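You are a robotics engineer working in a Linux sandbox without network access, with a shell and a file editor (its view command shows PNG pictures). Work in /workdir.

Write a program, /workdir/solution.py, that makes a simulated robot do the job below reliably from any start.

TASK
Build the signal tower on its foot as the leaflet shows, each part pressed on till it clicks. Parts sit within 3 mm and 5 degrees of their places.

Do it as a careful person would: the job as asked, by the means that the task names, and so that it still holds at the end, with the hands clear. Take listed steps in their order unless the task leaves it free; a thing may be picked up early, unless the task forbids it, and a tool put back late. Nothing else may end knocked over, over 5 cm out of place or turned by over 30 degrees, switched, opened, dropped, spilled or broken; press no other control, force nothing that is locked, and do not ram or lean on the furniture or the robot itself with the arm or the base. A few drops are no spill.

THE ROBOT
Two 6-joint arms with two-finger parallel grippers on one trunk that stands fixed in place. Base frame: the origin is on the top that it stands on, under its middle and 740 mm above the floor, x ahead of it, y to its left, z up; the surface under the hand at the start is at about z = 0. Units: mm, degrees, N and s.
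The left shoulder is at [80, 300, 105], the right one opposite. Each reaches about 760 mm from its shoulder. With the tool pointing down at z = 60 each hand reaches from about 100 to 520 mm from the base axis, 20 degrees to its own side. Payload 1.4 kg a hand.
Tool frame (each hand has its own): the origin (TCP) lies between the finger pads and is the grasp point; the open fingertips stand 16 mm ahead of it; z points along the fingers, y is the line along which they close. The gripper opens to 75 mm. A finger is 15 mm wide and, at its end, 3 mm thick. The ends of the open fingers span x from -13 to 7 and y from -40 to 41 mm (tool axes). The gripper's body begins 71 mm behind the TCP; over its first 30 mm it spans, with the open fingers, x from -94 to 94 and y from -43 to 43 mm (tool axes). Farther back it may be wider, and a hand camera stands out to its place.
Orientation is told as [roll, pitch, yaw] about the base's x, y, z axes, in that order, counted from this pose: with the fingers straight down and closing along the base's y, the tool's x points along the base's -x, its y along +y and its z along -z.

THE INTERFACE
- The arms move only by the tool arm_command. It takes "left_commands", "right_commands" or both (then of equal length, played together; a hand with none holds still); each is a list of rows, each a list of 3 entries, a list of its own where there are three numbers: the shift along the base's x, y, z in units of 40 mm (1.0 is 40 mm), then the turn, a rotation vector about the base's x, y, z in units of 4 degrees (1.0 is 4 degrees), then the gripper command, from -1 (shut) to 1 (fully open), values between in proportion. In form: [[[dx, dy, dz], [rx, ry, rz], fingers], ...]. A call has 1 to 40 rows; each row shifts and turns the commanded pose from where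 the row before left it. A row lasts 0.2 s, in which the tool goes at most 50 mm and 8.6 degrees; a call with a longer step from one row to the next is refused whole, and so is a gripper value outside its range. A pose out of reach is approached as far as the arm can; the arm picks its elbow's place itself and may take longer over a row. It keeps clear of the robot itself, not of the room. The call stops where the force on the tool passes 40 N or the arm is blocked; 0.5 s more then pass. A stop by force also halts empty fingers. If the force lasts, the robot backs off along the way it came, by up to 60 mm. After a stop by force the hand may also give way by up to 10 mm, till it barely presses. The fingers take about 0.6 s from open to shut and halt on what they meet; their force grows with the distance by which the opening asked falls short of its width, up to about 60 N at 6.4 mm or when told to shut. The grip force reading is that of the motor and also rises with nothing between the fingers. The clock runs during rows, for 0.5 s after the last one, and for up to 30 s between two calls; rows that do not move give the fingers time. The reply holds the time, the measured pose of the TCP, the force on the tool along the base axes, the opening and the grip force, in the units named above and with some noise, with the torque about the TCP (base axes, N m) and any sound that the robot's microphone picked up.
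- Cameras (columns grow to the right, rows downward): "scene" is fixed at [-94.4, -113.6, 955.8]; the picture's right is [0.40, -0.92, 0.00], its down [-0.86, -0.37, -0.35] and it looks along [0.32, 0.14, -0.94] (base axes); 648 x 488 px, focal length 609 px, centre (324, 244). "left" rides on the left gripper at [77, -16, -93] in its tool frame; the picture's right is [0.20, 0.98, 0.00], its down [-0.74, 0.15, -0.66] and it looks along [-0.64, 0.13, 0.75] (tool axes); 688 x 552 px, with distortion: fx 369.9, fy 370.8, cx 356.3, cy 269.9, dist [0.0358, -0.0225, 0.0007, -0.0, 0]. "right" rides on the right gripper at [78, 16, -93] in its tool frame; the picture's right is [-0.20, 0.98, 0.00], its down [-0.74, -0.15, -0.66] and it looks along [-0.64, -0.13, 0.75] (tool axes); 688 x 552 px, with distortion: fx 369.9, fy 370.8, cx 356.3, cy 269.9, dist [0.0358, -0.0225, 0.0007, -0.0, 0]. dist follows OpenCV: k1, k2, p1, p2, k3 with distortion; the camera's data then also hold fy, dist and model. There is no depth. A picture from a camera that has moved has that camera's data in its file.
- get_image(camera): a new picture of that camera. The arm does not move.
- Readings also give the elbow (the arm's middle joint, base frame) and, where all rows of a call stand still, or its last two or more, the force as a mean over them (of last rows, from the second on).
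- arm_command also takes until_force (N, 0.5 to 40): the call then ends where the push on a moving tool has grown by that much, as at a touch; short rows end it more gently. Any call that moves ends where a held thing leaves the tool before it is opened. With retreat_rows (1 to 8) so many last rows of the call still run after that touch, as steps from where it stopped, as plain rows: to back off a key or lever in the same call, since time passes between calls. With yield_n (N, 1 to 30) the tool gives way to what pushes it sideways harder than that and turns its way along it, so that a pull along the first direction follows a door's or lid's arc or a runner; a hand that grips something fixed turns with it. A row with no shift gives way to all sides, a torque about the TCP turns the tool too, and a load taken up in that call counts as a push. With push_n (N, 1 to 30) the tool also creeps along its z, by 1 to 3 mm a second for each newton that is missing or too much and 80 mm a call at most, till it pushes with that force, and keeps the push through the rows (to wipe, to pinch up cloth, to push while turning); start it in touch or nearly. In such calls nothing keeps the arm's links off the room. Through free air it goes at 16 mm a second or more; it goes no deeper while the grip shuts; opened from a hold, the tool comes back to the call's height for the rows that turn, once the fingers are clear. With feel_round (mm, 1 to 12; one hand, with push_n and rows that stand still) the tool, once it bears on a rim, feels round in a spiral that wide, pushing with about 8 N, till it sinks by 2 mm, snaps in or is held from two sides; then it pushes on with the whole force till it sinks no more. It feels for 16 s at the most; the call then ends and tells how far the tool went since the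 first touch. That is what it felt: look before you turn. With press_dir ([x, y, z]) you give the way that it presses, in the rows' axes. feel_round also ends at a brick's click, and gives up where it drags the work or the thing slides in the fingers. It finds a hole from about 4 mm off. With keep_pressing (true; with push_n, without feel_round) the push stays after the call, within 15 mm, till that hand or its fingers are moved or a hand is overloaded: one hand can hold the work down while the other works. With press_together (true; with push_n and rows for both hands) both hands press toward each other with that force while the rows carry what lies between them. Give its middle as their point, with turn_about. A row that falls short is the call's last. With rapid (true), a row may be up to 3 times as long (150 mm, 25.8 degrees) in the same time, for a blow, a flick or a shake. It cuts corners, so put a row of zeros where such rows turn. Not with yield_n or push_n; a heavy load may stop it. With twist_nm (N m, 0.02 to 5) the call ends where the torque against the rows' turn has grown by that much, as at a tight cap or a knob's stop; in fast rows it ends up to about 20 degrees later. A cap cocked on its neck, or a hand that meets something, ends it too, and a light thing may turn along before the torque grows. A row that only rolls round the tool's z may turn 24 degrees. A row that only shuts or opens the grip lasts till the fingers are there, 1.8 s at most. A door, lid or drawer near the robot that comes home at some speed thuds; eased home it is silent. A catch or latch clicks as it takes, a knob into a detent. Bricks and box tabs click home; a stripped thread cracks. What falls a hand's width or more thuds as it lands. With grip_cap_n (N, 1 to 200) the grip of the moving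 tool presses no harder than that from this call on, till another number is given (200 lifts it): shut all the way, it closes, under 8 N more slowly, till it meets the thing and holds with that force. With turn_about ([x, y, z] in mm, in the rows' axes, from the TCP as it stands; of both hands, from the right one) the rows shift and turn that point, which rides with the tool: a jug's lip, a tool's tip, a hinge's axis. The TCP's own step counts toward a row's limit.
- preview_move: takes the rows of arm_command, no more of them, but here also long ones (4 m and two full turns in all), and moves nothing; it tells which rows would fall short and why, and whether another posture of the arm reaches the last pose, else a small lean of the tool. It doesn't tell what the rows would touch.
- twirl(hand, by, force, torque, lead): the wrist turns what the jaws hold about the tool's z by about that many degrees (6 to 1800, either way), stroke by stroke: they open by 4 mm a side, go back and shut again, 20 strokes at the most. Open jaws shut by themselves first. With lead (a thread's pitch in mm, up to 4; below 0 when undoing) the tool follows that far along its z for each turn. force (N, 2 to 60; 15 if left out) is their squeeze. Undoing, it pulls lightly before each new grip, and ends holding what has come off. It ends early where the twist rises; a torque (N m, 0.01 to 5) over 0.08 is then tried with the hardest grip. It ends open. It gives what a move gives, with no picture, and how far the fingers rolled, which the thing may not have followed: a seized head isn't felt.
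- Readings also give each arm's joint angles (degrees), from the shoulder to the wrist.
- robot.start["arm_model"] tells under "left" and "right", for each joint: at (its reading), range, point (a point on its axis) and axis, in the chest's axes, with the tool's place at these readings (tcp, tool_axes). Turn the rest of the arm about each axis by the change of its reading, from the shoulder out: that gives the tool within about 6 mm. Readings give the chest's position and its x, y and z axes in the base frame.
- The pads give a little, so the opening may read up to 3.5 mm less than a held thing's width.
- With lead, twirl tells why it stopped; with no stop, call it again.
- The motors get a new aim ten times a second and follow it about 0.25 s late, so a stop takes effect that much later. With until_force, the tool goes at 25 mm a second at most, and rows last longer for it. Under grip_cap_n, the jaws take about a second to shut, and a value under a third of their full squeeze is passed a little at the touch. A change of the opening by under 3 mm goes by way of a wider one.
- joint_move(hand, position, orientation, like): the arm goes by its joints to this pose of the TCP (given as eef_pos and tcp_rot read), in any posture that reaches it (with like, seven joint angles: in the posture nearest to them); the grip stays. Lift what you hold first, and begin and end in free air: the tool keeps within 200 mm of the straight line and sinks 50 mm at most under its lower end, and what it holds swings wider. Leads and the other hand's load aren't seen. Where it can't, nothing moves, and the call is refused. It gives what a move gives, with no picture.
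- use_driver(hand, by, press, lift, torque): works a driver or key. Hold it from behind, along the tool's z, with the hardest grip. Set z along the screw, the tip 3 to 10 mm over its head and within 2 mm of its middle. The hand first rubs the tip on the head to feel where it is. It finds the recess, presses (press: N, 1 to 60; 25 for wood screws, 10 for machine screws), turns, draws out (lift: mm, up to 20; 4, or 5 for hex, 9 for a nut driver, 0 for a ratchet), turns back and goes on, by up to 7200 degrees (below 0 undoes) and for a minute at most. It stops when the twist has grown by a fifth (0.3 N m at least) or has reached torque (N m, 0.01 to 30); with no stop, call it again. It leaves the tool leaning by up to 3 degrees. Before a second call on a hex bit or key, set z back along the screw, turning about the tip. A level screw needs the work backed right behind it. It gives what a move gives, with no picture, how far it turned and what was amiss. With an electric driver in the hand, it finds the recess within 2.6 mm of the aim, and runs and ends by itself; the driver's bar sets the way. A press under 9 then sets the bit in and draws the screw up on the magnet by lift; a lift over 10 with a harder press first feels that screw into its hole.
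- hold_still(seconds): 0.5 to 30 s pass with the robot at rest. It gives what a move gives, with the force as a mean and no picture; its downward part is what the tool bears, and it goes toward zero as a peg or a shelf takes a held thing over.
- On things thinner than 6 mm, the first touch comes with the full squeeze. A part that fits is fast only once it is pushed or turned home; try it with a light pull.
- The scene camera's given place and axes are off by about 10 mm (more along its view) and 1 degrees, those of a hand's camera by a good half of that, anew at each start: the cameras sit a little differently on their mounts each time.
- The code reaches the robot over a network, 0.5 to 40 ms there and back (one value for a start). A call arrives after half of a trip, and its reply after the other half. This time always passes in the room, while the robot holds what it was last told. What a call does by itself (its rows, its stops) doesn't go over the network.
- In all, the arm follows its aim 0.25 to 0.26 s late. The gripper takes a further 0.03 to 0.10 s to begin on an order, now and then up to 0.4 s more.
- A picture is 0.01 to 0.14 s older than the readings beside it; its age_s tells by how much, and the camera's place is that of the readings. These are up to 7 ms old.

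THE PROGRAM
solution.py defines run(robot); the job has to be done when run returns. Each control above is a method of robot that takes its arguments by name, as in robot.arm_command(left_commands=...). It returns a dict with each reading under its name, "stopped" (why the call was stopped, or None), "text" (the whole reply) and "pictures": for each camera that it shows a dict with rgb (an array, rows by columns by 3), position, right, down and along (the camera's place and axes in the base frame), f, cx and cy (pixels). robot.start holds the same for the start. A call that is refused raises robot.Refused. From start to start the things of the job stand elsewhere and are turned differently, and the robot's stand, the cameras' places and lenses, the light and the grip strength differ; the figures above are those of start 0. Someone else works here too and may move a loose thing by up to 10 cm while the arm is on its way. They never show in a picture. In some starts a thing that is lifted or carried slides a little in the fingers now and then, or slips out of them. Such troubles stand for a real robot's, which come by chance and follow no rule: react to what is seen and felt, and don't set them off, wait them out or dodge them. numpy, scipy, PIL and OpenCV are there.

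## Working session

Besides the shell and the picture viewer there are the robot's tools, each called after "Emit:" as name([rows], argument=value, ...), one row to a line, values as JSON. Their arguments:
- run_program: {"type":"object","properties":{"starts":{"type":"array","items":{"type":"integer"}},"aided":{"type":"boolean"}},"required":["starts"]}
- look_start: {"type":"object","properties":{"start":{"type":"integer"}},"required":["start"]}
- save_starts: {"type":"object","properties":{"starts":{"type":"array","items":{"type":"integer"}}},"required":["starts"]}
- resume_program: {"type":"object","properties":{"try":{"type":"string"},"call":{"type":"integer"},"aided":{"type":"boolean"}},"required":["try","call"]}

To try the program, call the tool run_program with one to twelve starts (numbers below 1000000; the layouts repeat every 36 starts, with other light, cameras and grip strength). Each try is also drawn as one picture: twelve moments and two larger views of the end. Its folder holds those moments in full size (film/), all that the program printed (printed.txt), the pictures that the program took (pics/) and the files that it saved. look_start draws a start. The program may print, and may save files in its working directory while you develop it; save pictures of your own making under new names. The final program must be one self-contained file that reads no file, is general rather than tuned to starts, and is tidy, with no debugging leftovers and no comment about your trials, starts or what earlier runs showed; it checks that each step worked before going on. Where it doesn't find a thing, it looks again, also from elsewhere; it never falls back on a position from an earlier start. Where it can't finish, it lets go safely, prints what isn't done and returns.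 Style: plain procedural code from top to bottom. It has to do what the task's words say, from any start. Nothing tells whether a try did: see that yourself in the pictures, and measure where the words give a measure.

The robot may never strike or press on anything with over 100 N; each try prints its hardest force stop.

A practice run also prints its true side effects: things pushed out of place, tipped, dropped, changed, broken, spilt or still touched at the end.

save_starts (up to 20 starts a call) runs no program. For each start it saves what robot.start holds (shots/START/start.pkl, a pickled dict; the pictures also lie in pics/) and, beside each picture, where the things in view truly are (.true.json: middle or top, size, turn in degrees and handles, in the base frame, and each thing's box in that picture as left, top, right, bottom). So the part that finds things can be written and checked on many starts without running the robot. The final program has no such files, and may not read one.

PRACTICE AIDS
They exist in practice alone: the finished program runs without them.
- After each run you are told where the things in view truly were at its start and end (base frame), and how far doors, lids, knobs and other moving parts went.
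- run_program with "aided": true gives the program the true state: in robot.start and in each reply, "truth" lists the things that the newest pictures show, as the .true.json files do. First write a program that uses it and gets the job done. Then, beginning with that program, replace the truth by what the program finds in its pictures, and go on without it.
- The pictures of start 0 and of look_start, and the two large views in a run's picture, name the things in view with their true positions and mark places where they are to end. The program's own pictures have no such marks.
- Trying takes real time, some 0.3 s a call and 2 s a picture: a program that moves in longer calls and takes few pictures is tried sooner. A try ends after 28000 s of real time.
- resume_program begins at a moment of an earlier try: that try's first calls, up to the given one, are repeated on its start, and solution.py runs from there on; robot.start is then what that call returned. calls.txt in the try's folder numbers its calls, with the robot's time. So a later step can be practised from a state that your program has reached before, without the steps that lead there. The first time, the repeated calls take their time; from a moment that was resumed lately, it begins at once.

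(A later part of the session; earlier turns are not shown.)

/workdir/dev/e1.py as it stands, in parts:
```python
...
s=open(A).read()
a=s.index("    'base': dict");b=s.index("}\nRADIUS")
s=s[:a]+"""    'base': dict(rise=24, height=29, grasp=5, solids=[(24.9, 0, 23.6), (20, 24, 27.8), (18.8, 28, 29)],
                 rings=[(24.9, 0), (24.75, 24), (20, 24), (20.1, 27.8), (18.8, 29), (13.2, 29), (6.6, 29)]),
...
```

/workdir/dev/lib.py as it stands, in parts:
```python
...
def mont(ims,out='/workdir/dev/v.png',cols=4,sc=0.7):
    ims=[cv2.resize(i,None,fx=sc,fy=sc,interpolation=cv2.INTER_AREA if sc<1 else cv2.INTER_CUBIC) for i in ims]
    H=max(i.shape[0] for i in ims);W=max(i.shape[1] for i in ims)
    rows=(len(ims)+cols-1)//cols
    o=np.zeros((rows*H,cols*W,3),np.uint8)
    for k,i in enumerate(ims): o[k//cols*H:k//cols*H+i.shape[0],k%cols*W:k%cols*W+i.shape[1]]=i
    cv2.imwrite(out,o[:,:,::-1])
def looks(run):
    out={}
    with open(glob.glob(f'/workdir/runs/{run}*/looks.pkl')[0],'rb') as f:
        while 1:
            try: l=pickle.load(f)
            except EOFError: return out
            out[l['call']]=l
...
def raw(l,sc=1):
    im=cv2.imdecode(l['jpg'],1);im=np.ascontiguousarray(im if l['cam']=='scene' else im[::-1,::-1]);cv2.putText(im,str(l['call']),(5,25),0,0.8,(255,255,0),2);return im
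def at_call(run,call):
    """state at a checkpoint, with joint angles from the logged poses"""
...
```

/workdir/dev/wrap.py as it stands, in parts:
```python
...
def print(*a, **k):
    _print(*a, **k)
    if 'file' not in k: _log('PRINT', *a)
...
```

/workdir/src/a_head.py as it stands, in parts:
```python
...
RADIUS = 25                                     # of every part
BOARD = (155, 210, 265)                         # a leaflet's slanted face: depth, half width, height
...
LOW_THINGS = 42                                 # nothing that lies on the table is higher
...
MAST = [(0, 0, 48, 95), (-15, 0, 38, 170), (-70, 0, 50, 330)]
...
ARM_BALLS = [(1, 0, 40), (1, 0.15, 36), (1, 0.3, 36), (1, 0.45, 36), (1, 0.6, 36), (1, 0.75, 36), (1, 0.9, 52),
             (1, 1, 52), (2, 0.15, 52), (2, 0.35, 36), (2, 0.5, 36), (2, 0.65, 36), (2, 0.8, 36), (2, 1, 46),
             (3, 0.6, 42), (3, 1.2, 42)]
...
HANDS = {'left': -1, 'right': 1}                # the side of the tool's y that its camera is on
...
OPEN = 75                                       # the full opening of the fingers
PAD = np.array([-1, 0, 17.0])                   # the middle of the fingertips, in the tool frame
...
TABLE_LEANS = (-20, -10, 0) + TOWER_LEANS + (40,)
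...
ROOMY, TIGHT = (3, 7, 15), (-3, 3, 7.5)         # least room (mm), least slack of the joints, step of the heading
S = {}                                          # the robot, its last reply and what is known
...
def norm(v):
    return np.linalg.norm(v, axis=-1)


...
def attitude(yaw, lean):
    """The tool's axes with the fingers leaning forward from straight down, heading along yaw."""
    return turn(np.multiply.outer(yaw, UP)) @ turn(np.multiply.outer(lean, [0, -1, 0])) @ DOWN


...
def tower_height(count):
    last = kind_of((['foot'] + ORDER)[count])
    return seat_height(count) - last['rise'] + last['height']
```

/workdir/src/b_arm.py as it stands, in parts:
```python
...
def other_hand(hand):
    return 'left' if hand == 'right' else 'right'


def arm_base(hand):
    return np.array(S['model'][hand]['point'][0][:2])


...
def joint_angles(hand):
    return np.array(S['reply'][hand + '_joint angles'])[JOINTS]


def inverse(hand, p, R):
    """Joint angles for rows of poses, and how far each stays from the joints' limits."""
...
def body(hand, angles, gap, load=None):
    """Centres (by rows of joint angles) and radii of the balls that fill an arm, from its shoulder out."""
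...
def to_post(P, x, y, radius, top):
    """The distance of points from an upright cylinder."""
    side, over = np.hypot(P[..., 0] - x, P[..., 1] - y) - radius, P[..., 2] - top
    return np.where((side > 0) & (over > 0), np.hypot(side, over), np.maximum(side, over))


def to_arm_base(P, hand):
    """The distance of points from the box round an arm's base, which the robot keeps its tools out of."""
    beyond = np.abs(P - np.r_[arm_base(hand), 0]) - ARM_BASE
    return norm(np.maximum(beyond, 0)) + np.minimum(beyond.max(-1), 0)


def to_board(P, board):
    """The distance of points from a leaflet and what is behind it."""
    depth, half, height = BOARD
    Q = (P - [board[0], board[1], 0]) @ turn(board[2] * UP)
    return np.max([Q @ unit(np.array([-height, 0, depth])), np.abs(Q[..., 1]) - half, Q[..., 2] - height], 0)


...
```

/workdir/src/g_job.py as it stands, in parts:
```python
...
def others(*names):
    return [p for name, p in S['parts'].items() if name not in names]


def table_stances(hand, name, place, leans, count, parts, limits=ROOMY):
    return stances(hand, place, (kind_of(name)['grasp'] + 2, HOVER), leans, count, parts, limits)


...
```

```bash
cd /workdir; W=190 dev/lg 042_start204 7 12; echo ...; W=190 dev/lg 042_start204 26 38;  echo ...; W=190 dev/lg 042_start204 63 68; echo ...; W=220 dev/lg 042_start204 107 135; python3 - <<'E'
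exec(open('/workdir/dev/lib.py').read())
L=looks('042_start204');print(sorted(L))
mont([raw(L[c]) for c in (6,9,28,35) if c in L]+[raw(L[c]) for c in L if 110<=c<=128][:8],cols=4,sc=0.6)
E
```

```text
[7]    pic scene
[7] TRAVEL left [271.1,76.7,90.0] -46.6 25
[7] PARK right
[8]    mv l 12 [6.5,-289.7,-86.5] > [263.1,82.8,104.5] [-0.1,-25.0,-47.1] F [0.2,1.2,2.3] g 74.9
[9]    pic left
[9]   locate (70, 6) share 0.46 5.0 d [3.6,3.3,-12.2] tilt [3.6,-0.4]
[9]   locate (175.0, 6) share 0.49 5.2 d [3.8,3.2,-12.5] tilt [4.0,-0.5]
[9] PRINT the top of the tower does not show
[9] BACK_OFF
[10]    mv l 3 [0.0,0.0,0.0] > [263.0,82.8,104.2] [-0.1,-25.0,-47.1] F [-0.2,-0.1,0.0] g 74.9
[10] STEP built 0 snaps 0 pops 0
[10] SURVEY
[11]    pic scene
[12]    mv l 7 [-50.0,0.0,30.0] > [214.3,82.7,133.5] [0.1,-10.4,-25.1] F [-1.2,2.8,-2.8] g 74.9
...
[26]    pic scene
[26] TRAVEL left [271.0,76.8,90.0] -46.6 15
[26] PARK right
[27]    mv l 12 [12.1,-292.6,-87.1] > [265.9,79.5,103.9] [-0.1,-15.2,-47.3] F [-2.5,1.9,-0.7] g 74.9
[28]    pic left
[28]   locate (70, 6) share 0.51 6.1 d [1.2,5.6,-5.5] tilt [2.3,-1.0]
[28]   locate (175.0, 6) share 0.53 6.1 d [1.4,5.2,-6.2] tilt [2.2,-0.8]
[28] PRINT the top of the tower does not show
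[28] BACK_OFF
[29]    mv l 3 [0.0,0.0,0.0] > [266.1,79.1,103.9] [-0.1,-15.3,-47.3] F [-1.4,1.2,-0.4] g 74.9
[29] STEP built 0 snaps 0 pops 0
[29] SURVEY
[30]    pic scene
[31]    pic scene
[31] PARK left
[32]    mv l 12 [-8.8,292.7,86.1] > [260.0,371.6,189.8] [0.3,-20.4,20.4] F [0.2,-0.2,-1.2] g 74.9
[32] PARK right
[33]    pic scene
[33] TRAVEL left [270.9,76.4,90.0] -16.7 15
[33] PARK right
[34]    mv l 12 [5.8,-293.7,-83.6] > [261.3,79.2,107.4] [-0.2,-14.4,-17.2] F [-1.6,2.1,-1.3] g 74.9
[35]    pic left
[35]   locate (70, 6) share 0.56 6.7 d [2.3,6.9,-7.1] tilt [-0.7,0.4]
[35]   tower err [-1.2,-7.5,7.3] bend [-0.2,0.8,0.0] 
[35] TRAVEL right [272.2,83.9,90.0] 61.1 25
[35] PARK left
[36]    mv l 12 [-4.0,292.6,82.6] > [261.4,372.0,189.0] [0.3,-20.4,20.7] F [0.4,-0.1,-2.7] g 74.9
[37]    mv r 16 [-1.4,377.1,-84.9] > [266.2,76.8,106.6] [0.0,-25.0,60.6] F [-1.5,-2.9,-0.3] g 74.9
[38]    pic right
[38]   locate (70, 6) share 0.60 7.1 d [0.9,14.7,13.5] tilt [-1.3,-3.5]
[38]   tower err [0.6,-10.6,-12.2] bend [0.5,3.7,-0.2] 
[38] SEARCH ['black base', 'green lamp', 'green lens', 'yellow lamp', 'yellow lens', 'red lamp', 'red lens', 'grey buzzer', 'white cap']
...
[63]    pic left
[63]   locate (4, 2.0) share 0.67 5.2 d [0.2,-0.7,-0.2] tilt [0.0,0.0]
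[63]   held [-3.8,0.7,23.1] [19.7,-0.1]
[63] STEP built 0 snaps 0 pops 0
[63] PUT_DOWN left [120.0,140.0,0.0] -69.4
[63] TRAVEL left [120.0,140.0,69.5] -69.4 -20.1
[63] PARK right
[64]    mv l 17 [-35.8,-257.6,-4.2] > [122.1,129.3,86.1] [-1.3,20.3,-69.7] F [-0.9,2.2,-0.6] g 48.3
[65]    pic left
[65]   locate (4, 2.0) share 0.70 5.1 d [-0.5,-0.1,-0.2] tilt [0.1,-0.0]
[65]   held [-3.8,0.1,23.2] [19.6,0.0]
[66]    mv l 7 [-0.5,1.2,-52.2] > [121.1,131.3,34.8] [-1.4,20.6,-69.7] F [-0.8,-0.1,1.0] g 48.3
[67]    mv l 2 [0.5,-0.9,-12.0] > [120.5,136.7,27.8] [-1.5,22.2,-69.5] F [0.0,-2.0,7.6] g 48.3
[68]    mv l 4 [0.8,-4.4,-3.5] > [119.9,135.7,27.1] [-1.5,23.1,-69.7] F [-0.2,-2.1,14.6] g 48.3
[68] PRINT something holds the left hand back
[68] BACK_OFF
...
[107]    mv l 4 [0.0,0.0,12.0] > [281.8,79.6,78.4] [-3.0,-11.4,-22.2] F [-0.5,0.7,-2.3] g 0.0
[107] STEP built 1 snaps 1 pops 0
[107] SEARCH ['green lamp']
[108]    pic scene
[108] PICK right yellow lamp 126.8 40
[108] TRAVEL right [140.8,261.3,68.0] 126.8 40
[108] PARK left
[109]    mv l 13 [-24.5,292.2,111.6] > [257.9,373.9,191.0] [-0.1,-20.2,20.2] F [-1.3,0.8,-2.4] g 0.0
[110]    mv r 25 [-122.8,558.5,-97.4] > [150.5,255.6,93.5] [0.9,-43.7,125.5] F [-1.9,-2.8,-0.8] g 74.9
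[111]    pic right
[111]   locate (36, 6) share 0.84 11.3 d [0.9,3.5,6.0] tilt [-3.2,-3.8]
[111]   locate (16, 6) share 0.63 8.4 d [1.0,0.1,-11.6] tilt [-3.1,-3.6]
[111]   locate (16, 6) share 0.61 7.6 d [1.4,0.4,-19.6] tilt [-3.0,-3.4]
[111]   locate (16, 6) share 0.72 8.6 d [0.7,0.2,-9.7] tilt [-3.0,-3.7]
[111]   locate (16, 6) share 0.73 6.1 d [0.0,-0.4,0.8] tilt [-2.3,-2.9]
[111]   see_part yellow lamp [137.6,259.8,0.0] err [0.3,-5.3,-18.0] bend [-3.0,4.9,3.0]
[112]    mv r 2 [-6.3,0.1,0.0] > [142.7,256.1,90.6] [-4.9,-44.6,130.6] F [3.0,5.5,1.7] g 74.9
[113]    mv r 1 [1.5,-0.4,-12.3] > [143.5,255.3,78.7] [-6.4,-44.8,131.6] F [2.1,5.1,1.4] g 74.9
[114]    pic right
[114]   locate (6, 2) share 0.82 10.7 d [-2.9,0.4,3.1] tilt [-0.3,-0.1]
[114]   see_part yellow lamp [134.3,260.0,0.0] err [0.3,-5.3,-21.1] bend [-3.3,4.8,3.2]
[115]    mv r 3 [-2.5,0.7,-34.7] > [142.4,255.0,67.2] [-6.5,-44.9,131.8] F [0.9,4.4,0.2] g 74.9 right hand out of reach, approached as far as the arm can: row 2 (row 2: the arm would meet the robot's body; short by 10.0 
[115] PRINT [115] right hand out of reach, approached as far as the arm can: row 2 (row 2: the arm would meet the robot's body; short by 10.0 mm and 0.0 degrees)
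[115] PRINT the right arm stopped: out of reach
[115] BACK_OFF
[116]    mv r 3 [0.0,0.0,0.0] > [142.4,255.0,67.2] [-6.5,-44.9,131.8] F [1.0,4.0,0.7] g 74.9
[117]    mv r 6 [0.0,0.0,50.0] > [142.3,257.9,120.8] [-7.6,-45.3,132.7] F [-1.0,-4.7,-1.8] g 74.9
[117] STEP built 1 snaps 1 pops 0
[117] SEARCH ['green lamp']
[118]    pic scene
[118] PICK left yellow lamp 16.7 -20
[118] TRAVEL left [134.3,260.0,68.0] 16.7 -20
[118] PARK right
[118] PRINT the right arm has no clear way
[118] BACK_OFF
[119]    mv r 3 [0.0,0.0,0.0] > [142.3,258.0,120.7] [-7.7,-45.3,132.7] F [-1.0,-4.3,-0.7] g 74.9
[120]    mv r 6 [0.0,0.0,50.0] > [142.6,258.5,170.3] [-7.7,-45.3,132.7] F [-0.6,-2.1,-1.6] g 74.9
[120] STEP built 1 snaps 1 pops 0
[120] SEARCH ['green lamp']
[121]    pic scene
[121] PICK right yellow lamp 142.4 40
[121] TRAVEL right [134.3,260.0,68.0] 142.4 40
[121] PARK left
[122]    mv r 3 [0.7,-0.3,-68.8] > [143.2,259.7,102.7] [-6.8,-44.3,147.1] F [-1.6,-3.8,-1.7] g 74.9
[123]    pic right
[123]   locate (36, 6) share 0.81 11.0 d [8.4,11.7,10.2] tilt [-2.2,-2.3]
[123]   locate (16, 6) share 0.62 8.5 d [0.8,0.0,-11.8] tilt [-2.3,-2.0]
[123]   locate (16, 6) share 0.60 7.6 d [1.5,-0.2,-19.6] tilt [-2.4,-1.8]
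[123]   locate (16, 6) share 0.70 8.9 d [0.4,0.3,-10.0] tilt [-2.1,-2.2]
[123]   locate (16, 6) share 0.71 6.7 d [-0.2,0.1,0.5] tilt [-1.2,-1.9]
[123]   see_part yellow lamp [140.0,268.9,0.0] err [0.3,-5.3,-30.8] bend [-5.6,4.5,5.3]
[124]    mv r 1 [5.8,7.4,0.0] > [146.7,262.3,97.7] [-8.5,-43.8,148.7] F [1.7,5.3,0.9] g 74.9
[125]    mv r 4 [1.6,3.3,3.5] > [148.2,266.0,102.8] [-9.6,-44.0,149.5] F [-0.1,1.6,-1.2] g 74.9
[126]    mv r 1 [0.8,1.1,-11.7] > [148.4,267.0,88.6] [-9.2,-43.7,149.2] F [2.3,4.6,-0.1] g 74.9
[127]    mv r 2 [0.4,0.1,1.8] > [149.9,269.2,93.6] [-10.7,-43.9,150.1] F [-1.6,-1.0,-0.7] g 74.9
[128]    pic right
[128]   locate (6, 2) share 0.27 4.0 d [3.1,0.2,-2.7] tilt [0.2,0.0]
[128] PRINT the yellow lamp is not where it was
[128] BACK_OFF
[129]    mv r 3 [0.0,0.0,0.0] > [149.9,269.2,93.7] [-10.7,-43.9,150.1] F [-0.7,-0.5,-0.3] g 74.9
[130]    mv r 6 [0.0,0.0,50.0] > [150.1,268.4,104.9] [-10.9,-43.9,150.3] F [-1.1,-1.5,0.8] g 74.9 right hand out of reach, approached as far as the arm can: row 2 (row 2: the arm can't take that pose from this posture; s
[130] PRINT [130] right hand out of reach, approached as far as the arm can: row 2 (row 2: the arm can't take that pose from this posture; short by 5.0 mm and 0.0 degrees)
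[130] STEP built 1 snaps 1 pops 0
[130] SEARCH ['green lamp']
[131]    pic scene
[131] PICK left green lamp -77.5 20
[131] TRAVEL left [143.2,-74.9,68.0] -77.5 20
[131] PARK right
[131] PRINT the right arm has no clear way
[131] BACK_OFF
[132]    mv r 3 [0.0,0.0,0.0] > [150.1,269.1,106.7] [-11.3,-44.0,150.6] F [-0.3,-0.9,-0.5] g 74.9
[133]    mv r 6 [0.0,0.0,50.0] > [149.8,266.3,105.7] [-10.3,-43.8,149.8] F [-0.8,1.6,-1.3] g 74.9 right hand out of reach, approached as far as the arm can: row 1 (row 1: the arm can't take that pose from this posture; s
[133] PRINT [133] right hand out of reach, approached as far as the arm can: row 1 (row 1: the arm can't take that pose from this posture; short by 6.0 mm and 0.0 degrees)
[133] STEP built 1 snaps 1 pops 0
[133] SEARCH ['green lamp']
[134]    pic scene
[134] PICK left green lamp -107.5 20
[134] TRAVEL left [143.2,-74.9,68.0] -107.5 20
[134] PARK right
[134] PRINT the right arm has no clear way
[134] BACK_OFF
[135]    mv r 3 [0.0,0.0,0.0] > [149.7,266.2,105.6] [-10.2,-43.8,149.8] F [-0.1,3.2,-0.7] g 74.9
[1, 2, 3, 4, 7, 9, 11, 13, 14, 15, 17, 18, 19, 21, 23, 24, 26, 28, 30, 31, 33, 35, 38, 39, 41, 42, 45, 46, 48, 49, 50, 52, 56, 58, 63, 65, 71, 76, 77, 79, 82, 84, 88, 90, 92, 94, 96, 98, 102, 108, 111, 114, 118, 121, 123, 128, 131, 134, 137, 140, 143, 146, 149, 152, 155, 158, 161, 164, 166, 168, 170, 172, 174, 176, 178]
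```

View /workdir/dev/v.png

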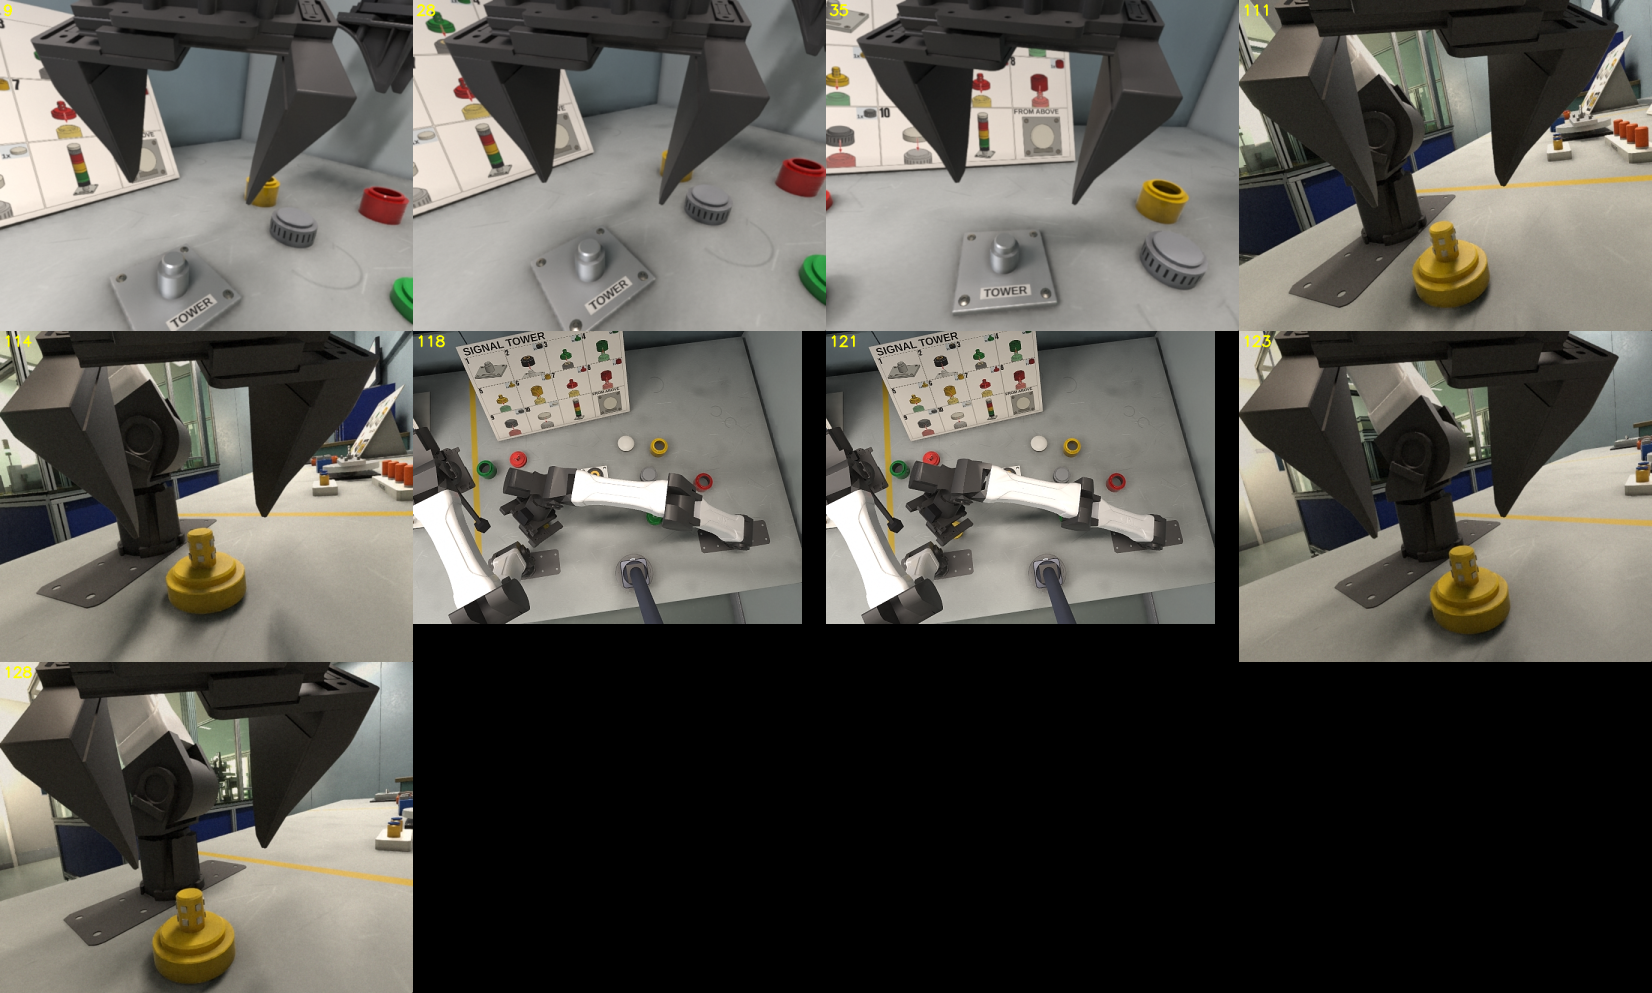

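```bash
cd /workdir; cat src/c_fit.py src/d_find.py
```

```text
# ---------------------------------------------------------------- fitting shapes to pictures

def view_of(picture):
    """A picture with its camera, ready for measuring."""
    u, _, vt = np.linalg.svd(np.array([picture['right'], picture['down'], picture['along']], float))
    image = cv2.GaussianBlur(np.log(picture['rgb'].astype(np.float32) + 25), (0, 0), 0.8)
    return dict(image=image, mask=np.zeros(image.shape[:2], np.float32),
                p=np.array(picture['position'], float), R=u @ vt,
                f=np.array([picture['f'], picture.get('fy', picture['f'])]),
                c=np.array([picture['cx'], picture['cy']]) - 0.5,
                dist=np.array(picture.get('dist', np.zeros(5)), float))


def project(view, P):
    Q = (P - view['p']) @ view['R'].T
    x, y = Q[..., 0] / np.maximum(Q[..., 2], 5), Q[..., 1] / np.maximum(Q[..., 2], 5)
    k1, k2, p1, p2, k3 = view['dist']
    r2 = np.minimum(x * x + y * y, 2)
    k = 1 + r2 * (k1 + r2 * (k2 + r2 * k3))
    bent = [x * k + 2 * p1 * x * y + p2 * (r2 + 2 * x * x), y * k + p1 * (r2 + 2 * y * y) + 2 * p2 * x * y]
    return np.stack(bent, -1) * view['f'] + view['c']


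def sample(image, uv, outside=None):
    """The image's values at any array of pixel positions."""
    flat = uv.reshape(-1, 2).astype(np.float32)
    grid = np.vstack([flat, np.zeros((-len(flat) % 1024, 2), np.float32)]).reshape(-1, 1024, 2)
    border = cv2.BORDER_REPLICATE if outside is None else cv2.BORDER_CONSTANT
    out = cv2.remap(image, grid, None, cv2.INTER_LINEAR, borderMode=border, borderValue=outside or 0)
    return out.reshape(-1, *image.shape[2:])[:len(flat)].reshape(*uv.shape[:-1], *image.shape[2:])


def in_sight(view, uv):
    return sample(view['mask'], uv, outside=1) < 0.01


def masked(view, P):
    """The view with the hull of these points blanked out."""
    mask = view['mask'].copy()
    cv2.fillConvexPoly(mask, cv2.convexHull(project(view, P).astype(np.int32)), 1)
    return dict(view, mask=mask)


def circle(r, z, step=2.0, x=0, y=0):
    """Points (x, y, z) and tangents along a level circle."""
    t = np.linspace(0, 2 * np.pi, max(int(2 * np.pi * r / step), 8), endpoint=False)
    return np.c_[x + r * np.cos(t), y + r * np.sin(t), 0 * t + z, -np.sin(t), np.cos(t), 0 * t]


def line(a, b, step=2.0):
    d = np.subtract(b, a)
    count = max(int(norm(d) / step), 1)
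    return np.c_[a + np.outer((np.arange(count) + 0.5) / count, d), np.tile(unit(d), (count, 1))]


def polygon(corners, step):
    return np.vstack([line(corners[i - 1], corners[i], step) for i in range(len(corners))])


def tower_shape(count, levels=4):
    """The top levels of a tower of so many parts, with its origin on the next seat."""
    names = (['foot'] + ORDER[:count])[-levels:]
    shape = dict(solids=[], rings=[])
    z = -sum(kind_of(name)['rise'] for name in names)
    for name in names:
        kind, shown = kind_of(name), None if name == names[-1] else 1
        shape['solids'] += [(r, low + z, high + z) for r, low, high in kind['solids'][:shown]]
        shape['rings'] += [(r, height + z) for r, height in kind['rings'][:shown]]
        if name == 'foot':
            corners = np.array([(1, 1), (-1, 1), (-1, -1), (1, -1)])
            screws = [circle(4.45, z + 6.2, 1.5, *(32.5 * corner)) for corner in corners]
            plate = polygon(np.c_[39.7 * corners, np.full(4, z + 5.8)], 4)
            label = polygon(np.c_[corners * [4.6, 20.4] - [28.3, 0], np.full(4, z + 6)], 3)
            shape['marks'] = np.vstack(screws + [plate, label])
        z += kind['rise']
    return shape


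def with_dome(E, eye, step, radius, height, middle):
    """Edge points with the skyline of a flattened ball on top of them, less those that the ball hides."""
    scale, rim = np.array([radius, radius, height]), E[:, 2].max()
    e = (eye - middle * UP) / scale
    skyline = circle(np.sqrt(1 - 1 / (e @ e)), 1 / norm(e), step / radius).reshape(-1, 2, 3)
    skyline = skyline @ between(UP, unit(e)).T * scale
    skyline = np.c_[skyline[:, 0] + middle * UP, unit(skyline[:, 1])]
    shown = (E[:, 2] < rim) | (E[:, :2] @ eye[:2] > 0) | ((E[:, :3] - middle * UP) / scale @ e > 1)
    return np.vstack([E[shown], skyline[skyline[:, 2] > rim]])


def outline(shape, eye, step):
    """Points and tangents of the edges of a shape that show from eye (in the shape's own frame)."""
    lines = [circle(r, z, step) for r, z in shape['rings']] + [shape.get('marks', np.zeros((0, 6)))]
    for r, low, high in shape['solids']:
        half = np.arccos(r / max(norm(eye[:2]), r))
        for t in np.arctan2(eye[1], eye[0]) + np.array([-half, half]):
            x, y = r * np.cos(t), r * np.sin(t)
            lines.append(line((x, y, low + 0.5), (x, y, high - 0.5), step))
    E = np.vstack(lines)
    if 'dome' in shape:
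        E = with_dome(E, eye, step, *shape['dome'])
    P, ray = E[:, :3], eye - E[:, :3] + 1e-6
    a, b = norm(ray[:, :2]) ** 2, (ray[:, :2] * P[:, :2]).sum(1)
    shown = np.ones(len(E), bool)
    for r, low, high in shape['solids']:
        root = np.sqrt(np.maximum(b * b - a * (norm(P[:, :2]) ** 2 - (r - 0.3) ** 2), 0))
        ends = (np.array([[low + 0.1], [high - 0.3]]) - P[:, 2]) / ray[:, 2]
        enter = np.maximum(np.maximum((-b - root) / a, ends.min(0)), 1e-3)
        shown &= np.minimum((root - b) / a, ends.max(0)) < enter + 1e-3
    return E[shown]


def edge_pixels(view, E):
    """Where these edge points are in the picture, and the normals of the edges there."""
    uv = project(view, E[:, :3])
    along = unit(project(view, E[:, :3] + 0.2 * E[:, 3:]) - uv)
    return uv, along[:, ::-1] * [1, -1]


def placed(view, shape, p, R, step=2.0):
    """The edge points of a shape at a pose that are in sight: in space, in pixels, and their normals."""
    E = outline(shape, (view['p'] - p) @ R, step)
    E = np.c_[E[:, :3] @ R.T + p, E[:, 3:] @ R.T]
    uv, normal = edge_pixels(view, E)
    keep = in_sight(view, uv)
    return E[keep, :3], uv[keep], normal[keep]


def nearest_edges(view, uv, normal, reach):
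    """For each pixel, how far along its normal the best edge lies, and how strong that is."""
    offsets = np.arange(-reach - 1.5, reach + 1.6, 0.5)
    across = uv[:, None] + normal[:, None] * offsets[:, None]
    along = normal[:, None, ::-1] * [1, -1]
    profile = sum(sample(view['image'], across + s * along) for s in (-1.5, 0, 1.5)) / 3
    slope, offsets = norm(profile[:, 2:] - profile[:, :-2]), offsets[2:-2]
    before, here, after = slope[:, :-2], slope[:, 1:-1], slope[:, 2:]
    worth = np.sqrt(here) * ((here >= after) & (here > before)) * np.exp(-0.5 * (offsets / (0.6 * reach + 0.5)) ** 2)
    best = np.arange(len(uv)), worth.argmax(1)
    curve = np.minimum(before[best] - 2 * here[best] + after[best], -1e-6)
    offset = offsets[best[1]] + 0.25 * np.clip((before[best] - after[best]) / curve, -1, 1)
    return offset, here[best] * (worth[best] > 0)


def refine(view, shape, p, R, guess, spread, step=2.0):
    """Draws a shape onto the picture's edges; spread tells how far each number of the pose may be from the guess."""
    stiffness = 1 / np.array(spread, float) ** 2
    for reach in (2.5, 2, 1.5, 1.5, 1.5):
        P, uv, normal = placed(view, shape, p, R, step)
        if len(P) < 20:
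            return dict(p=p, R=R, share=0, score=0)
        offset, strength = nearest_edges(view, uv, normal, reach)
        moves = np.array([0 * P + e for e in np.eye(3)] + [np.cross(e, P - p) * np.pi / 180 for e in R.T])
        J = ((project(view, P + 0.1 * moves) - uv) * normal).sum(2).T * 10
        back, x = np.r_[guess[0] - p, turn_of(R.T @ guess[1])], np.zeros(6)
        for _ in range(6):
            weight = 0.5 * np.clip(strength / 0.1, 0, 1) ** 2 / (1 + ((offset - J @ x) / (0.5 * reach)) ** 2) ** 2
            x = np.linalg.solve(J.T @ (J * weight[:, None]) + np.diag(stiffness),
                                J.T @ (weight * offset) + stiffness * back)
        p, R = p + x[:3], R @ turn(x[3:])
    miss = np.abs(offset - J @ x)
    votes = np.sqrt(np.minimum(strength / 0.25, 1)) / (1 + (miss / 0.75) ** 2)
    return dict(p=p, R=R, share=np.mean((miss < 0.9) & (strength > 0.025)),
                score=(votes.sum() - 0.3 * stiffness @ (back - x) ** 2) / np.sqrt(len(P)))


def edge_scores(view, image, uv, normal, reach):
    """From -1 to 1: how well the picture's edges run across these normals."""
    along = normal[..., ::-1] * [1, -1]
    good, bad = (norm(sample(image, uv + reach * d) - sample(image, uv - reach * d)) for d in (normal, along))
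    return (good - bad) / (good + bad + 0.06) * in_sight(view, uv)


def rough_places(view, shape, p, R, span, depth):
    """The few places within span sideways and depth along its axis where a shape suits the picture best."""
    P, _, normal = placed(view, shape, p, R, 3.0)
    if len(P) < 15:
        return []
    pitch = max(2, span / 60)
    steps = np.arange(-span, span + 0.1, pitch)
    shifts = np.array([(x, y, z) for z in np.linspace(-depth, depth, 1 + 2 * int(np.ceil(depth / 9)))
                       for x in steps for y in steps if x * x + y * y <= span * span]) @ R.T
    pixels = pitch * view['f'][0] / norm(p - view['p'])
    image = cv2.GaussianBlur(view['image'], (0, 0), max(0.35 * pixels, 0.3))
    scores = edge_scores(view, image, project(view, P + shifts[:, None]), normal, max(pixels / 2, 1)).mean(1)
    places = []
    while len(places) < 5 and scores.max() > -1:
        places.append(p + shifts[scores.argmax()])
        scores[norm(np.cross(p + shifts - places[-1], unit(places[-1] - view['p']))) < 3 * pitch] = -1
    return places


def edge_windows(view):
    """For eight directions and each pixel, the window round it of how much an edge runs across that direction."""
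    gx, gy = cv2.Sobel(view['image'], -1, 1, 0, ksize=1), cv2.Sobel(view['image'], -1, 0, 1, ksize=1)
    xx, xy, yy = ((a * b) @ np.ones(3, np.float32) for a, b in ((gx, gx), (gx, gy), (gy, gy)))
    maps = []
    for t in np.arange(8) * np.pi / 4:
        bias = (xx - yy) / 2 * float(np.cos(t)) + xy * float(np.sin(t))
        slope = np.sqrt(np.abs((xx + yy) / 2 + bias)) - np.sqrt(np.abs((xx + yy) / 2 - bias))
        ridge = np.sqrt(np.clip((slope - cv2.GaussianBlur(np.maximum(slope, 0), (0, 0), 2)) / 0.15, 0, 1))
        maps.append(np.pad(cv2.GaussianBlur(ridge, (0, 0), 0.8) * (1 - view['mask']), WINDOW))
    return np.lib.stride_tricks.sliding_window_view(np.array(maps), (2 * WINDOW + 1,) * 2, axis=(1, 2))


def close_poses(view, windows, shape, p, R, depth, tilt):
    """Tries a shape at all distances, tilts and small shifts near a pose: the best (score, p, R) of each distance."""
    P, _, normal = placed(view, shape, p, R, 3.0)
    if len(P) < 15:
        return []
    direction = np.round(np.arctan2(normal[:, 1], normal[:, 0]) * 8 / np.pi).astype(int) % 8
    steps, middle = np.linspace(-tilt, tilt, 7), P.mean(0)
    spins = steps[1::2] if 'marks' in shape else [0]
    turns = turn([R @ (a, b, c) for a in steps for b in steps for c in spins if np.hypot(a, b) < 1.1 * tilt])
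    poses = []
    for far in np.linspace(-depth, depth, 11):
        centre = middle + far * unit(middle - view['p'])
        uv = project(view, centre + (P - middle) @ turns.transpose(0, 2, 1))
        uv = np.clip(uv.round(), 0, np.subtract(view['mask'].shape[::-1], 1)).astype(int)
        scores = np.array([windows[direction, v, u].sum(0) for u, v in uv.transpose(0, 2, 1)])
        k, v, u = np.unravel_index(scores.argmax(), scores.shape)
        ray = unit(centre - view['p'])
        moves = unit(view['R'][:2] - np.outer(view['R'][:2] @ ray, ray))
        shift = np.linalg.solve((project(view, centre + moves) - project(view, centre)).T, [u - WINDOW, v - WINDOW])
        poses.append((scores.max() / np.sqrt(len(P)), centre + shift @ moves + turns[k] @ (p - middle), turns[k] @ R))
    return poses


def locate(view, shape, p, R, span, tilt):
    """The best fit of a shape that lies within span (mm) and tilt (degrees) of a guessed pose."""
    windows, depth = edge_windows(view), min(span, 18)
    places = rough_places(view, shape, p, R, span, depth) if span > 6 else []
    poses = sum((close_poses(view, windows, shape, place, R, depth, tilt) for place in places + [p]), [])
    fits = [refine(view, shape, *start[1:], (p, R), [span / 4] * 3 + [tilt / 4] * 3)
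            for start in sorted(poses, key=lambda start: -start[0])[:5]]
    return max(fits, key=lambda fit: fit['score'], default=dict(p=p, R=R, share=0, score=0))


# ---------------------------------------------------------------- finding the things

USUAL_EDGES = dict(base=0.65, lamp=0.48, lens=0.6, buzzer=0.45, cap=0.72)   # of a part in full view
HUES = dict(red=(2, -1, -1), yellow=(1.3, 0.7, -2), green=(-1.6, 1.9, -0.3))


def ring_maps(view, xs, ys):
    """For each kind, how well its main edges fit at each place of a grid on the table."""
    step = xs[1] - xs[0]
    dx, dy = np.meshgrid(*[np.arange(-16, 17) * step] * 2, indexing='ij')
    angle, maps = 2 * np.arctan2(dy, dx), {}

    def ring(r, z):
        if (r, z) not in maps:
            uv = project(view, np.stack(np.meshgrid(xs, ys, z, indexing='ij'), -1)[:, :, 0])
            gx, gy = np.gradient(cv2.GaussianBlur(sample(view['image'], uv), (0, 0), 0.6), axis=(0, 1))
            scale = in_sight(view, uv) / ((gx * gx + gy * gy).sum(2) + 0.03 ** 2)
            kernel = np.exp(-0.5 * ((np.hypot(dx, dy) - r) / 1.5) ** 2)
            fields = (gx * gx - gy * gy).sum(2) * scale, (2 * gx * gy).sum(2) * scale
            maps[r, z] = sum(cv2.filter2D(field, -1, kernel * wave(angle) / kernel.sum())
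                             for field, wave in zip(fields, (np.cos, np.sin)))
        return maps[r, z]

    return {kind: (ring(25, 0) + ring(25, KINDS[kind]['solids'][0][2]) + ring(20, top)) / 3
            for kind, top in (('base', 27), ('lamp', 15), ('lens', 35), ('cap', 15))}


def above(value, limit, width):
    """A soft test of value > limit, from 0 to 1."""
    return np.clip(0.5 + (value - limit) / (2 * width), 0, 1)


def judge(view, kind, p, sure=False):
    """How well the colours suit each part of this kind standing at p (sure: it is of this kind): name -> 0 to 1."""
    eye, top, height = view['p'] - p, KINDS[kind]['solids'][0][2], KINDS[kind]['height']

    def colours(*rings, near_side=False):
        P = np.vstack([circle(r, z)[:, :3] for r, z in rings])
        if near_side:
            P = P[unit(P[:, :2]) @ unit(eye[:2]) > 0.2]
        uv = project(view, P + p)
        return sample(view['image'], uv)[in_sight(view, uv)]

    table = colours((35, 0), (41, 0), near_side=True)
    skin = np.vstack([colours((22.5, top), (18, top + 4)), colours((25, top / 3), (25, top / 1.5), near_side=True)])
    middle, band = colours((3, height - 1)), colours((10, height - 1))
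    if min(len(table), len(skin), len(middle), len(band)) < 5:
        return {}
    table, skin, middle, band = (c - np.median(table, 0) for c in (table, skin, middle, band))
    light, middle_light, band_light = (np.median(c.mean(1)) for c in (skin, middle, band))
    if kind == 'base':
        return {'black base': above(-light, 0.3, 0.1) * above(0.25, np.ptp(np.median(skin, 0)), 0.08)
                * above(band_light - light, 0.2, 0.1)}
    if kind in ('buzzer', 'cap'):
        red, _, blue = np.median(band, 0)
        grey = above(0.16, np.ptp(np.median(band, 0)), 0.05) * above(0.14, np.median(np.abs(table)), 0.05)
        white = above(band_light + 2 * (red - blue), 0.11, 0.05)
        if kind == 'cap':
            return {'white cap': grey * white}
        return {'grey buzzer': grey * (1 - white) * above(0.03, light, 0.04) * above(band_light, -0.25, 0.08)}
    tint = np.median(skin[np.argsort(np.ptp(skin, axis=1))[-len(skin) // 3:]], 0)
    vivid = np.ptp(tint)
    filled = above(np.ptp(np.median(middle, 0)) / (vivid + 0.05), 0.45, 0.15) * above(middle_light - light, -0.1, 0.1)
    hue = max(HUES, key=lambda colour: unit(np.array(HUES[colour])) @ tint)
    if kind == 'lamp':
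        return {hue + ' lamp': max(sure, filled) * above(np.ptp(np.median(skin, 0)), 0.2, 0.08)}
    hollow = max(sure, (1 - filled) * above(-middle_light, 0.2, 0.1))
    glare = 0.8 * above(light, 0, 0.1) * above(0.2, vivid, 0.05)        # hides the colour of a lens
    return {colour + ' lens': hollow * max(glare, (colour == hue) * above(vivid, 0.12, 0.08)) for colour in HUES}


def find_parts(view, low, high):
    """The upright parts that a view shows between two corners of the table: name -> (score, place)."""
    xs, ys = np.arange(low[0], high[0], 2.0), np.arange(low[1], high[1], 2.0)
    grid = np.stack(np.meshgrid(xs, ys, 0, indexing='ij'), -1)[:, :, 0]
    maps = ring_maps(view, xs, ys)
    maps['buzzer'] = maps['base']
    peaks, readings, found = np.max(list(maps.values()), 0), [], {}
    for _ in range(16):
        if peaks.max() < 0.3:
            break
        distance = norm(grid - grid.reshape(-1, 3)[peaks.argmax()])
        peaks[distance < 48] = 0
        for kind, scores in maps.items():
            p = grid[distance < 30][scores[distance < 30].argmax()]
            p = refine(view, KINDS[kind], p, np.eye(3), (p, np.eye(3)), (10, 10, 1, 0.3, 0.3, 1), 3.0)['p']
            uv, normal = edge_pixels(view, outline(KINDS[kind], view['p'] - p, 2.0) + np.r_[p, 0, 0, 0])
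            reach = max(1, 0.7 * view['f'][0] / norm(p - view['p']))
            edges = edge_scores(view, view['image'], uv, normal, reach).mean() / USUAL_EDGES[kind]
            readings += [(suits * edges, name, p * [1, 1, 0]) for name, suits in judge(view, kind, p).items()]
    for score, name, p in sorted(readings, key=lambda reading: -reading[0]):
        if score > 0.55 and name not in found and all(norm(p - other) > 48 for _, other in found.values()):
            found[name] = score, p
    return found


def board_corners(board):
    """The corners of a leaflet's face; board is the middle of its front edge (x, y) and its yaw."""
    depth, half, height = BOARD
    face = np.array([(0, -half, 0), (0, half, 0), (depth, half, height), (depth, -half, height)])
    return face @ turn(board[2] * UP).T + [board[0], board[1], 0]


def find_board(view, y_low, y_high):
    """The best fit of a standing leaflet, by its edges and its warm paper: (score, board)."""
    shifts = np.array([(x, y, 0) for x in range(310, 560, 4) for y in range(y_low, y_high, 8)])
    best = (0, None)
    for yaw in range(-9, 10, 2):
        corners = board_corners((0, 0, yaw))
        E = polygon(corners, 24)
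        inward = np.cross(unit(np.cross(corners[1] - corners[0], corners[3] - corners[0])), E[:, 3:])
        inner, outer = (project(view, E[:, :3] + s * inward + shifts[:, None]) for s in (6, -6))
        step = sample(view['image'], inner) - sample(view['image'], outer)
        votes = np.clip((step[..., 0] - step[..., 2]) / 0.08, -1, 1) + np.clip(step.mean(2) / 0.15, -0.3, 0.5)
        scores = (votes * in_sight(view, inner) * in_sight(view, outer)).mean(1)
        if scores.max() > best[0]:
            best = scores.max(), (*shifts[scores.argmax(), :2], yaw)
    return best


def without_robot(view, hands):
    """The view with the robot's fixed parts and these arms blanked out."""
    for x, y in [(0, 0)] + [arm_base(hand) for hand in HANDS]:
        view = masked(view, np.vstack([circle(36, z, 8, x, y)[:, :3] for z in (0, 90)]))
    for hand in hands:
        centres, radii = body(hand, joint_angles(hand)[None], S['reply'][hand + '_finger_gap'])
        for p, r in zip(centres[0], radii):
            depth = (p - view['p']) @ view['R'][2]
            if depth > 2 * r:
                cv2.circle(view['mask'], project(view, p).astype(int).tolist(), int(0.6 * r * view['f'][0] / depth), 1, -1)
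    return view
```

```bash
cd /workdir; cat > dev/terms.py <<'E'
def terms(hand, angles, gap=75, count=None, other=None):
    angles=np.atleast_2d(angles);count=S['built'] if count is None else count
    other=joint_angles(other_hand(hand)) if other is None else other
    centres, radii = body(hand, angles, gap);x,y,_=S['foot'];o={}
    def m(name,d,r=radii): g=d-r;o[name]=[f'{a:.0f}@{b}' for a,b in zip(g.min(1),g.argmin(1))]
    for k,post in enumerate(MAST): m(f'mast{k}',to_post(centres,*post)-8)
    m('tower',to_post(centres,x,y,RADIUS,tower_height(count))-8)
    for k,b in enumerate(S['boards']): m(f'board{k}',to_board(centres,b)-8)
    m('rlim',centres[...,1]-S['right limit']-8);m('back',S['boards'][0][0]+BOARD[0]-centres[...,0]-8);m('low',centres[...,2]-LOW_THINGS)
    tool,tr=centres[:,len(ARM_BALLS):],radii[len(ARM_BALLS):]
    for side in HANDS: m('post'+side,to_post(tool,*arm_base(side),48,90),tr);m('base'+side,to_arm_base(tool-S['error'][hand][0],side)+np.maximum(tr-12,0),tr)
    m('self',np.min([norm(tool-centres[:,k,None])-r for k,r in enumerate((54,40,36,36,36,36))],0),tr)
    th,thr=body(other_hand(hand),other[None],OPEN);m('other',(cdist(centres.reshape(-1,3),th[0])-thr).min(1).reshape(len(angles),-1)-10)
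    return {k:v for k,v in o.items() if min(float(a.split('@')[0]) for a in v)<25}
E
python3 - <<'E'
exec(open('/workdir/dev/lib.py').read());exec(open('/workdir/dev/terms.py').read())
at_call('042_start204',118);h='right'
print(joint_angles(h).round(),S['park'][h].round(),terms(h,np.array([joint_angles(h),S['park'][h]])))
print(terms(h,np.linspace(joint_angles(h),S['park'][h],12)))
print(looks('042_start204')[118]['reply']['right_joint angles'], looks('042_start204')[111]['reply']['right_joint angles'])
at_call('042_start162',15)
for yaw,lean in ((165,-20),(195,-20),(165,-10)):
    R=attitude(yaw,lean);g,s=inverse(h,(np.array([-15.1,-169.7,68])-R@PAD)[None],R[None]);print(g.round(),s.round(),terms(h,g))
print(S['right limit'],S['parts'])
for lim in (ROOMY,TIGHT):
  print(table_stances(h,'green lamp',S['parts']['green lamp'],TABLE_LEANS,0,others('green lamp'),lim))
  print(table_stances('left','green lamp',S['parts']['green lamp'],TABLE_LEANS,0,others('green lamp'),lim))
mont([raw(looks('042_start162')[14])],cols=1,sc=1.5)
E
```

```text
[ 75.  44.  52.  49.  59. -44.] [  0. -20. 106.  74.  90.   0.] {'rlim': ['61@0', '3@81'], 'low': ['2@0', '2@0'], 'postleft': ['23@5', '547@73'], 'other': ['12@82', '475@7']}
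{'rlim': ['61@0', '60@0', '59@0', '58@0', '56@0', '55@0', '53@0', '45@6', '32@7', '25@7', '24@7', '3@81'], 'low': ['2@0', '2@0', '2@0', '2@0', '2@0', '2@0', '2@0', '2@0', '2@0', '2@0', '2@0', '2@0'], 'postleft': ['23@5', '90@5', '158@5', '223@5', '284@5', '340@5', '390@5', '436@5', '475@1', '508@39', '532@39', '547@73'], 'other': ['12@82', '43@81', '99@82', '146@65', '196@65', '252@65', '309@65', '364@85', '415@85', '462@85', '480@8', '475@7']}
[75.4, 43.7, 0.0, 52.7, 48.3, 58.6, -43.8] [73.9, 50.0, 0.0, 46.3, 53.8, 56.6, -42.7]
[[136.  -1. 120.  77.  98. -28.]] [11.] {'mast2': ['22@81'], 'low': ['20@0']}
[[146.  -9. 127.  74. 103. -48.]] [14.] {'rlim': ['19@7'], 'low': ['20@0']}
[[132. -10. 124.  73.  94. -33.]] [15.] {'mast2': ['22@81'], 'rlim': ['13@7'], 'low': ['20@0']}
-402.33268874033956 {'green lamp': array([ -15.12343912, -169.7332917 ,    0.        ]), 'yellow lens': array([293.65145254,  26.74007662,   0.        ]), 'black base': array([243.42962719, 298.32765437,  -0.        ]), 'green lens': array([171.63709243,  81.4226908 ,  -0.        ]), 'yellow lamp': array([389.29362422, 210.95175354,  -0.        ]), 'red lens': array([ 288.54797211, -190.01783895,   -0.        ]), 'white cap': array([ 163.58527928, -136.46213292,   -0.        ]), 'grey buzzer': array([ 158.65769563, -237.02912141,   -0.        ]), 'red lamp': array([89.48723609, 78.91016328, -0.        ])}
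{np.int64(-20): (np.float64(12.887564769532183), np.float64(164.97159617272558)), np.int64(-10): (np.float64(8.303807203542377), np.float64(164.97159617272558))}
{}
{np.int64(-20): (np.float64(12.887564769532183), np.float64(164.97159617272558)), np.int64(40): (np.float64(-17.1255050607391), np.float64(44.97159617272557)), np.int64(-10): (np.float64(8.303807203542377), np.float64(164.97159617272558))}
{np.int64(20): (np.float64(-12.68666692212131), np.float64(-166.58624661175736))}
```

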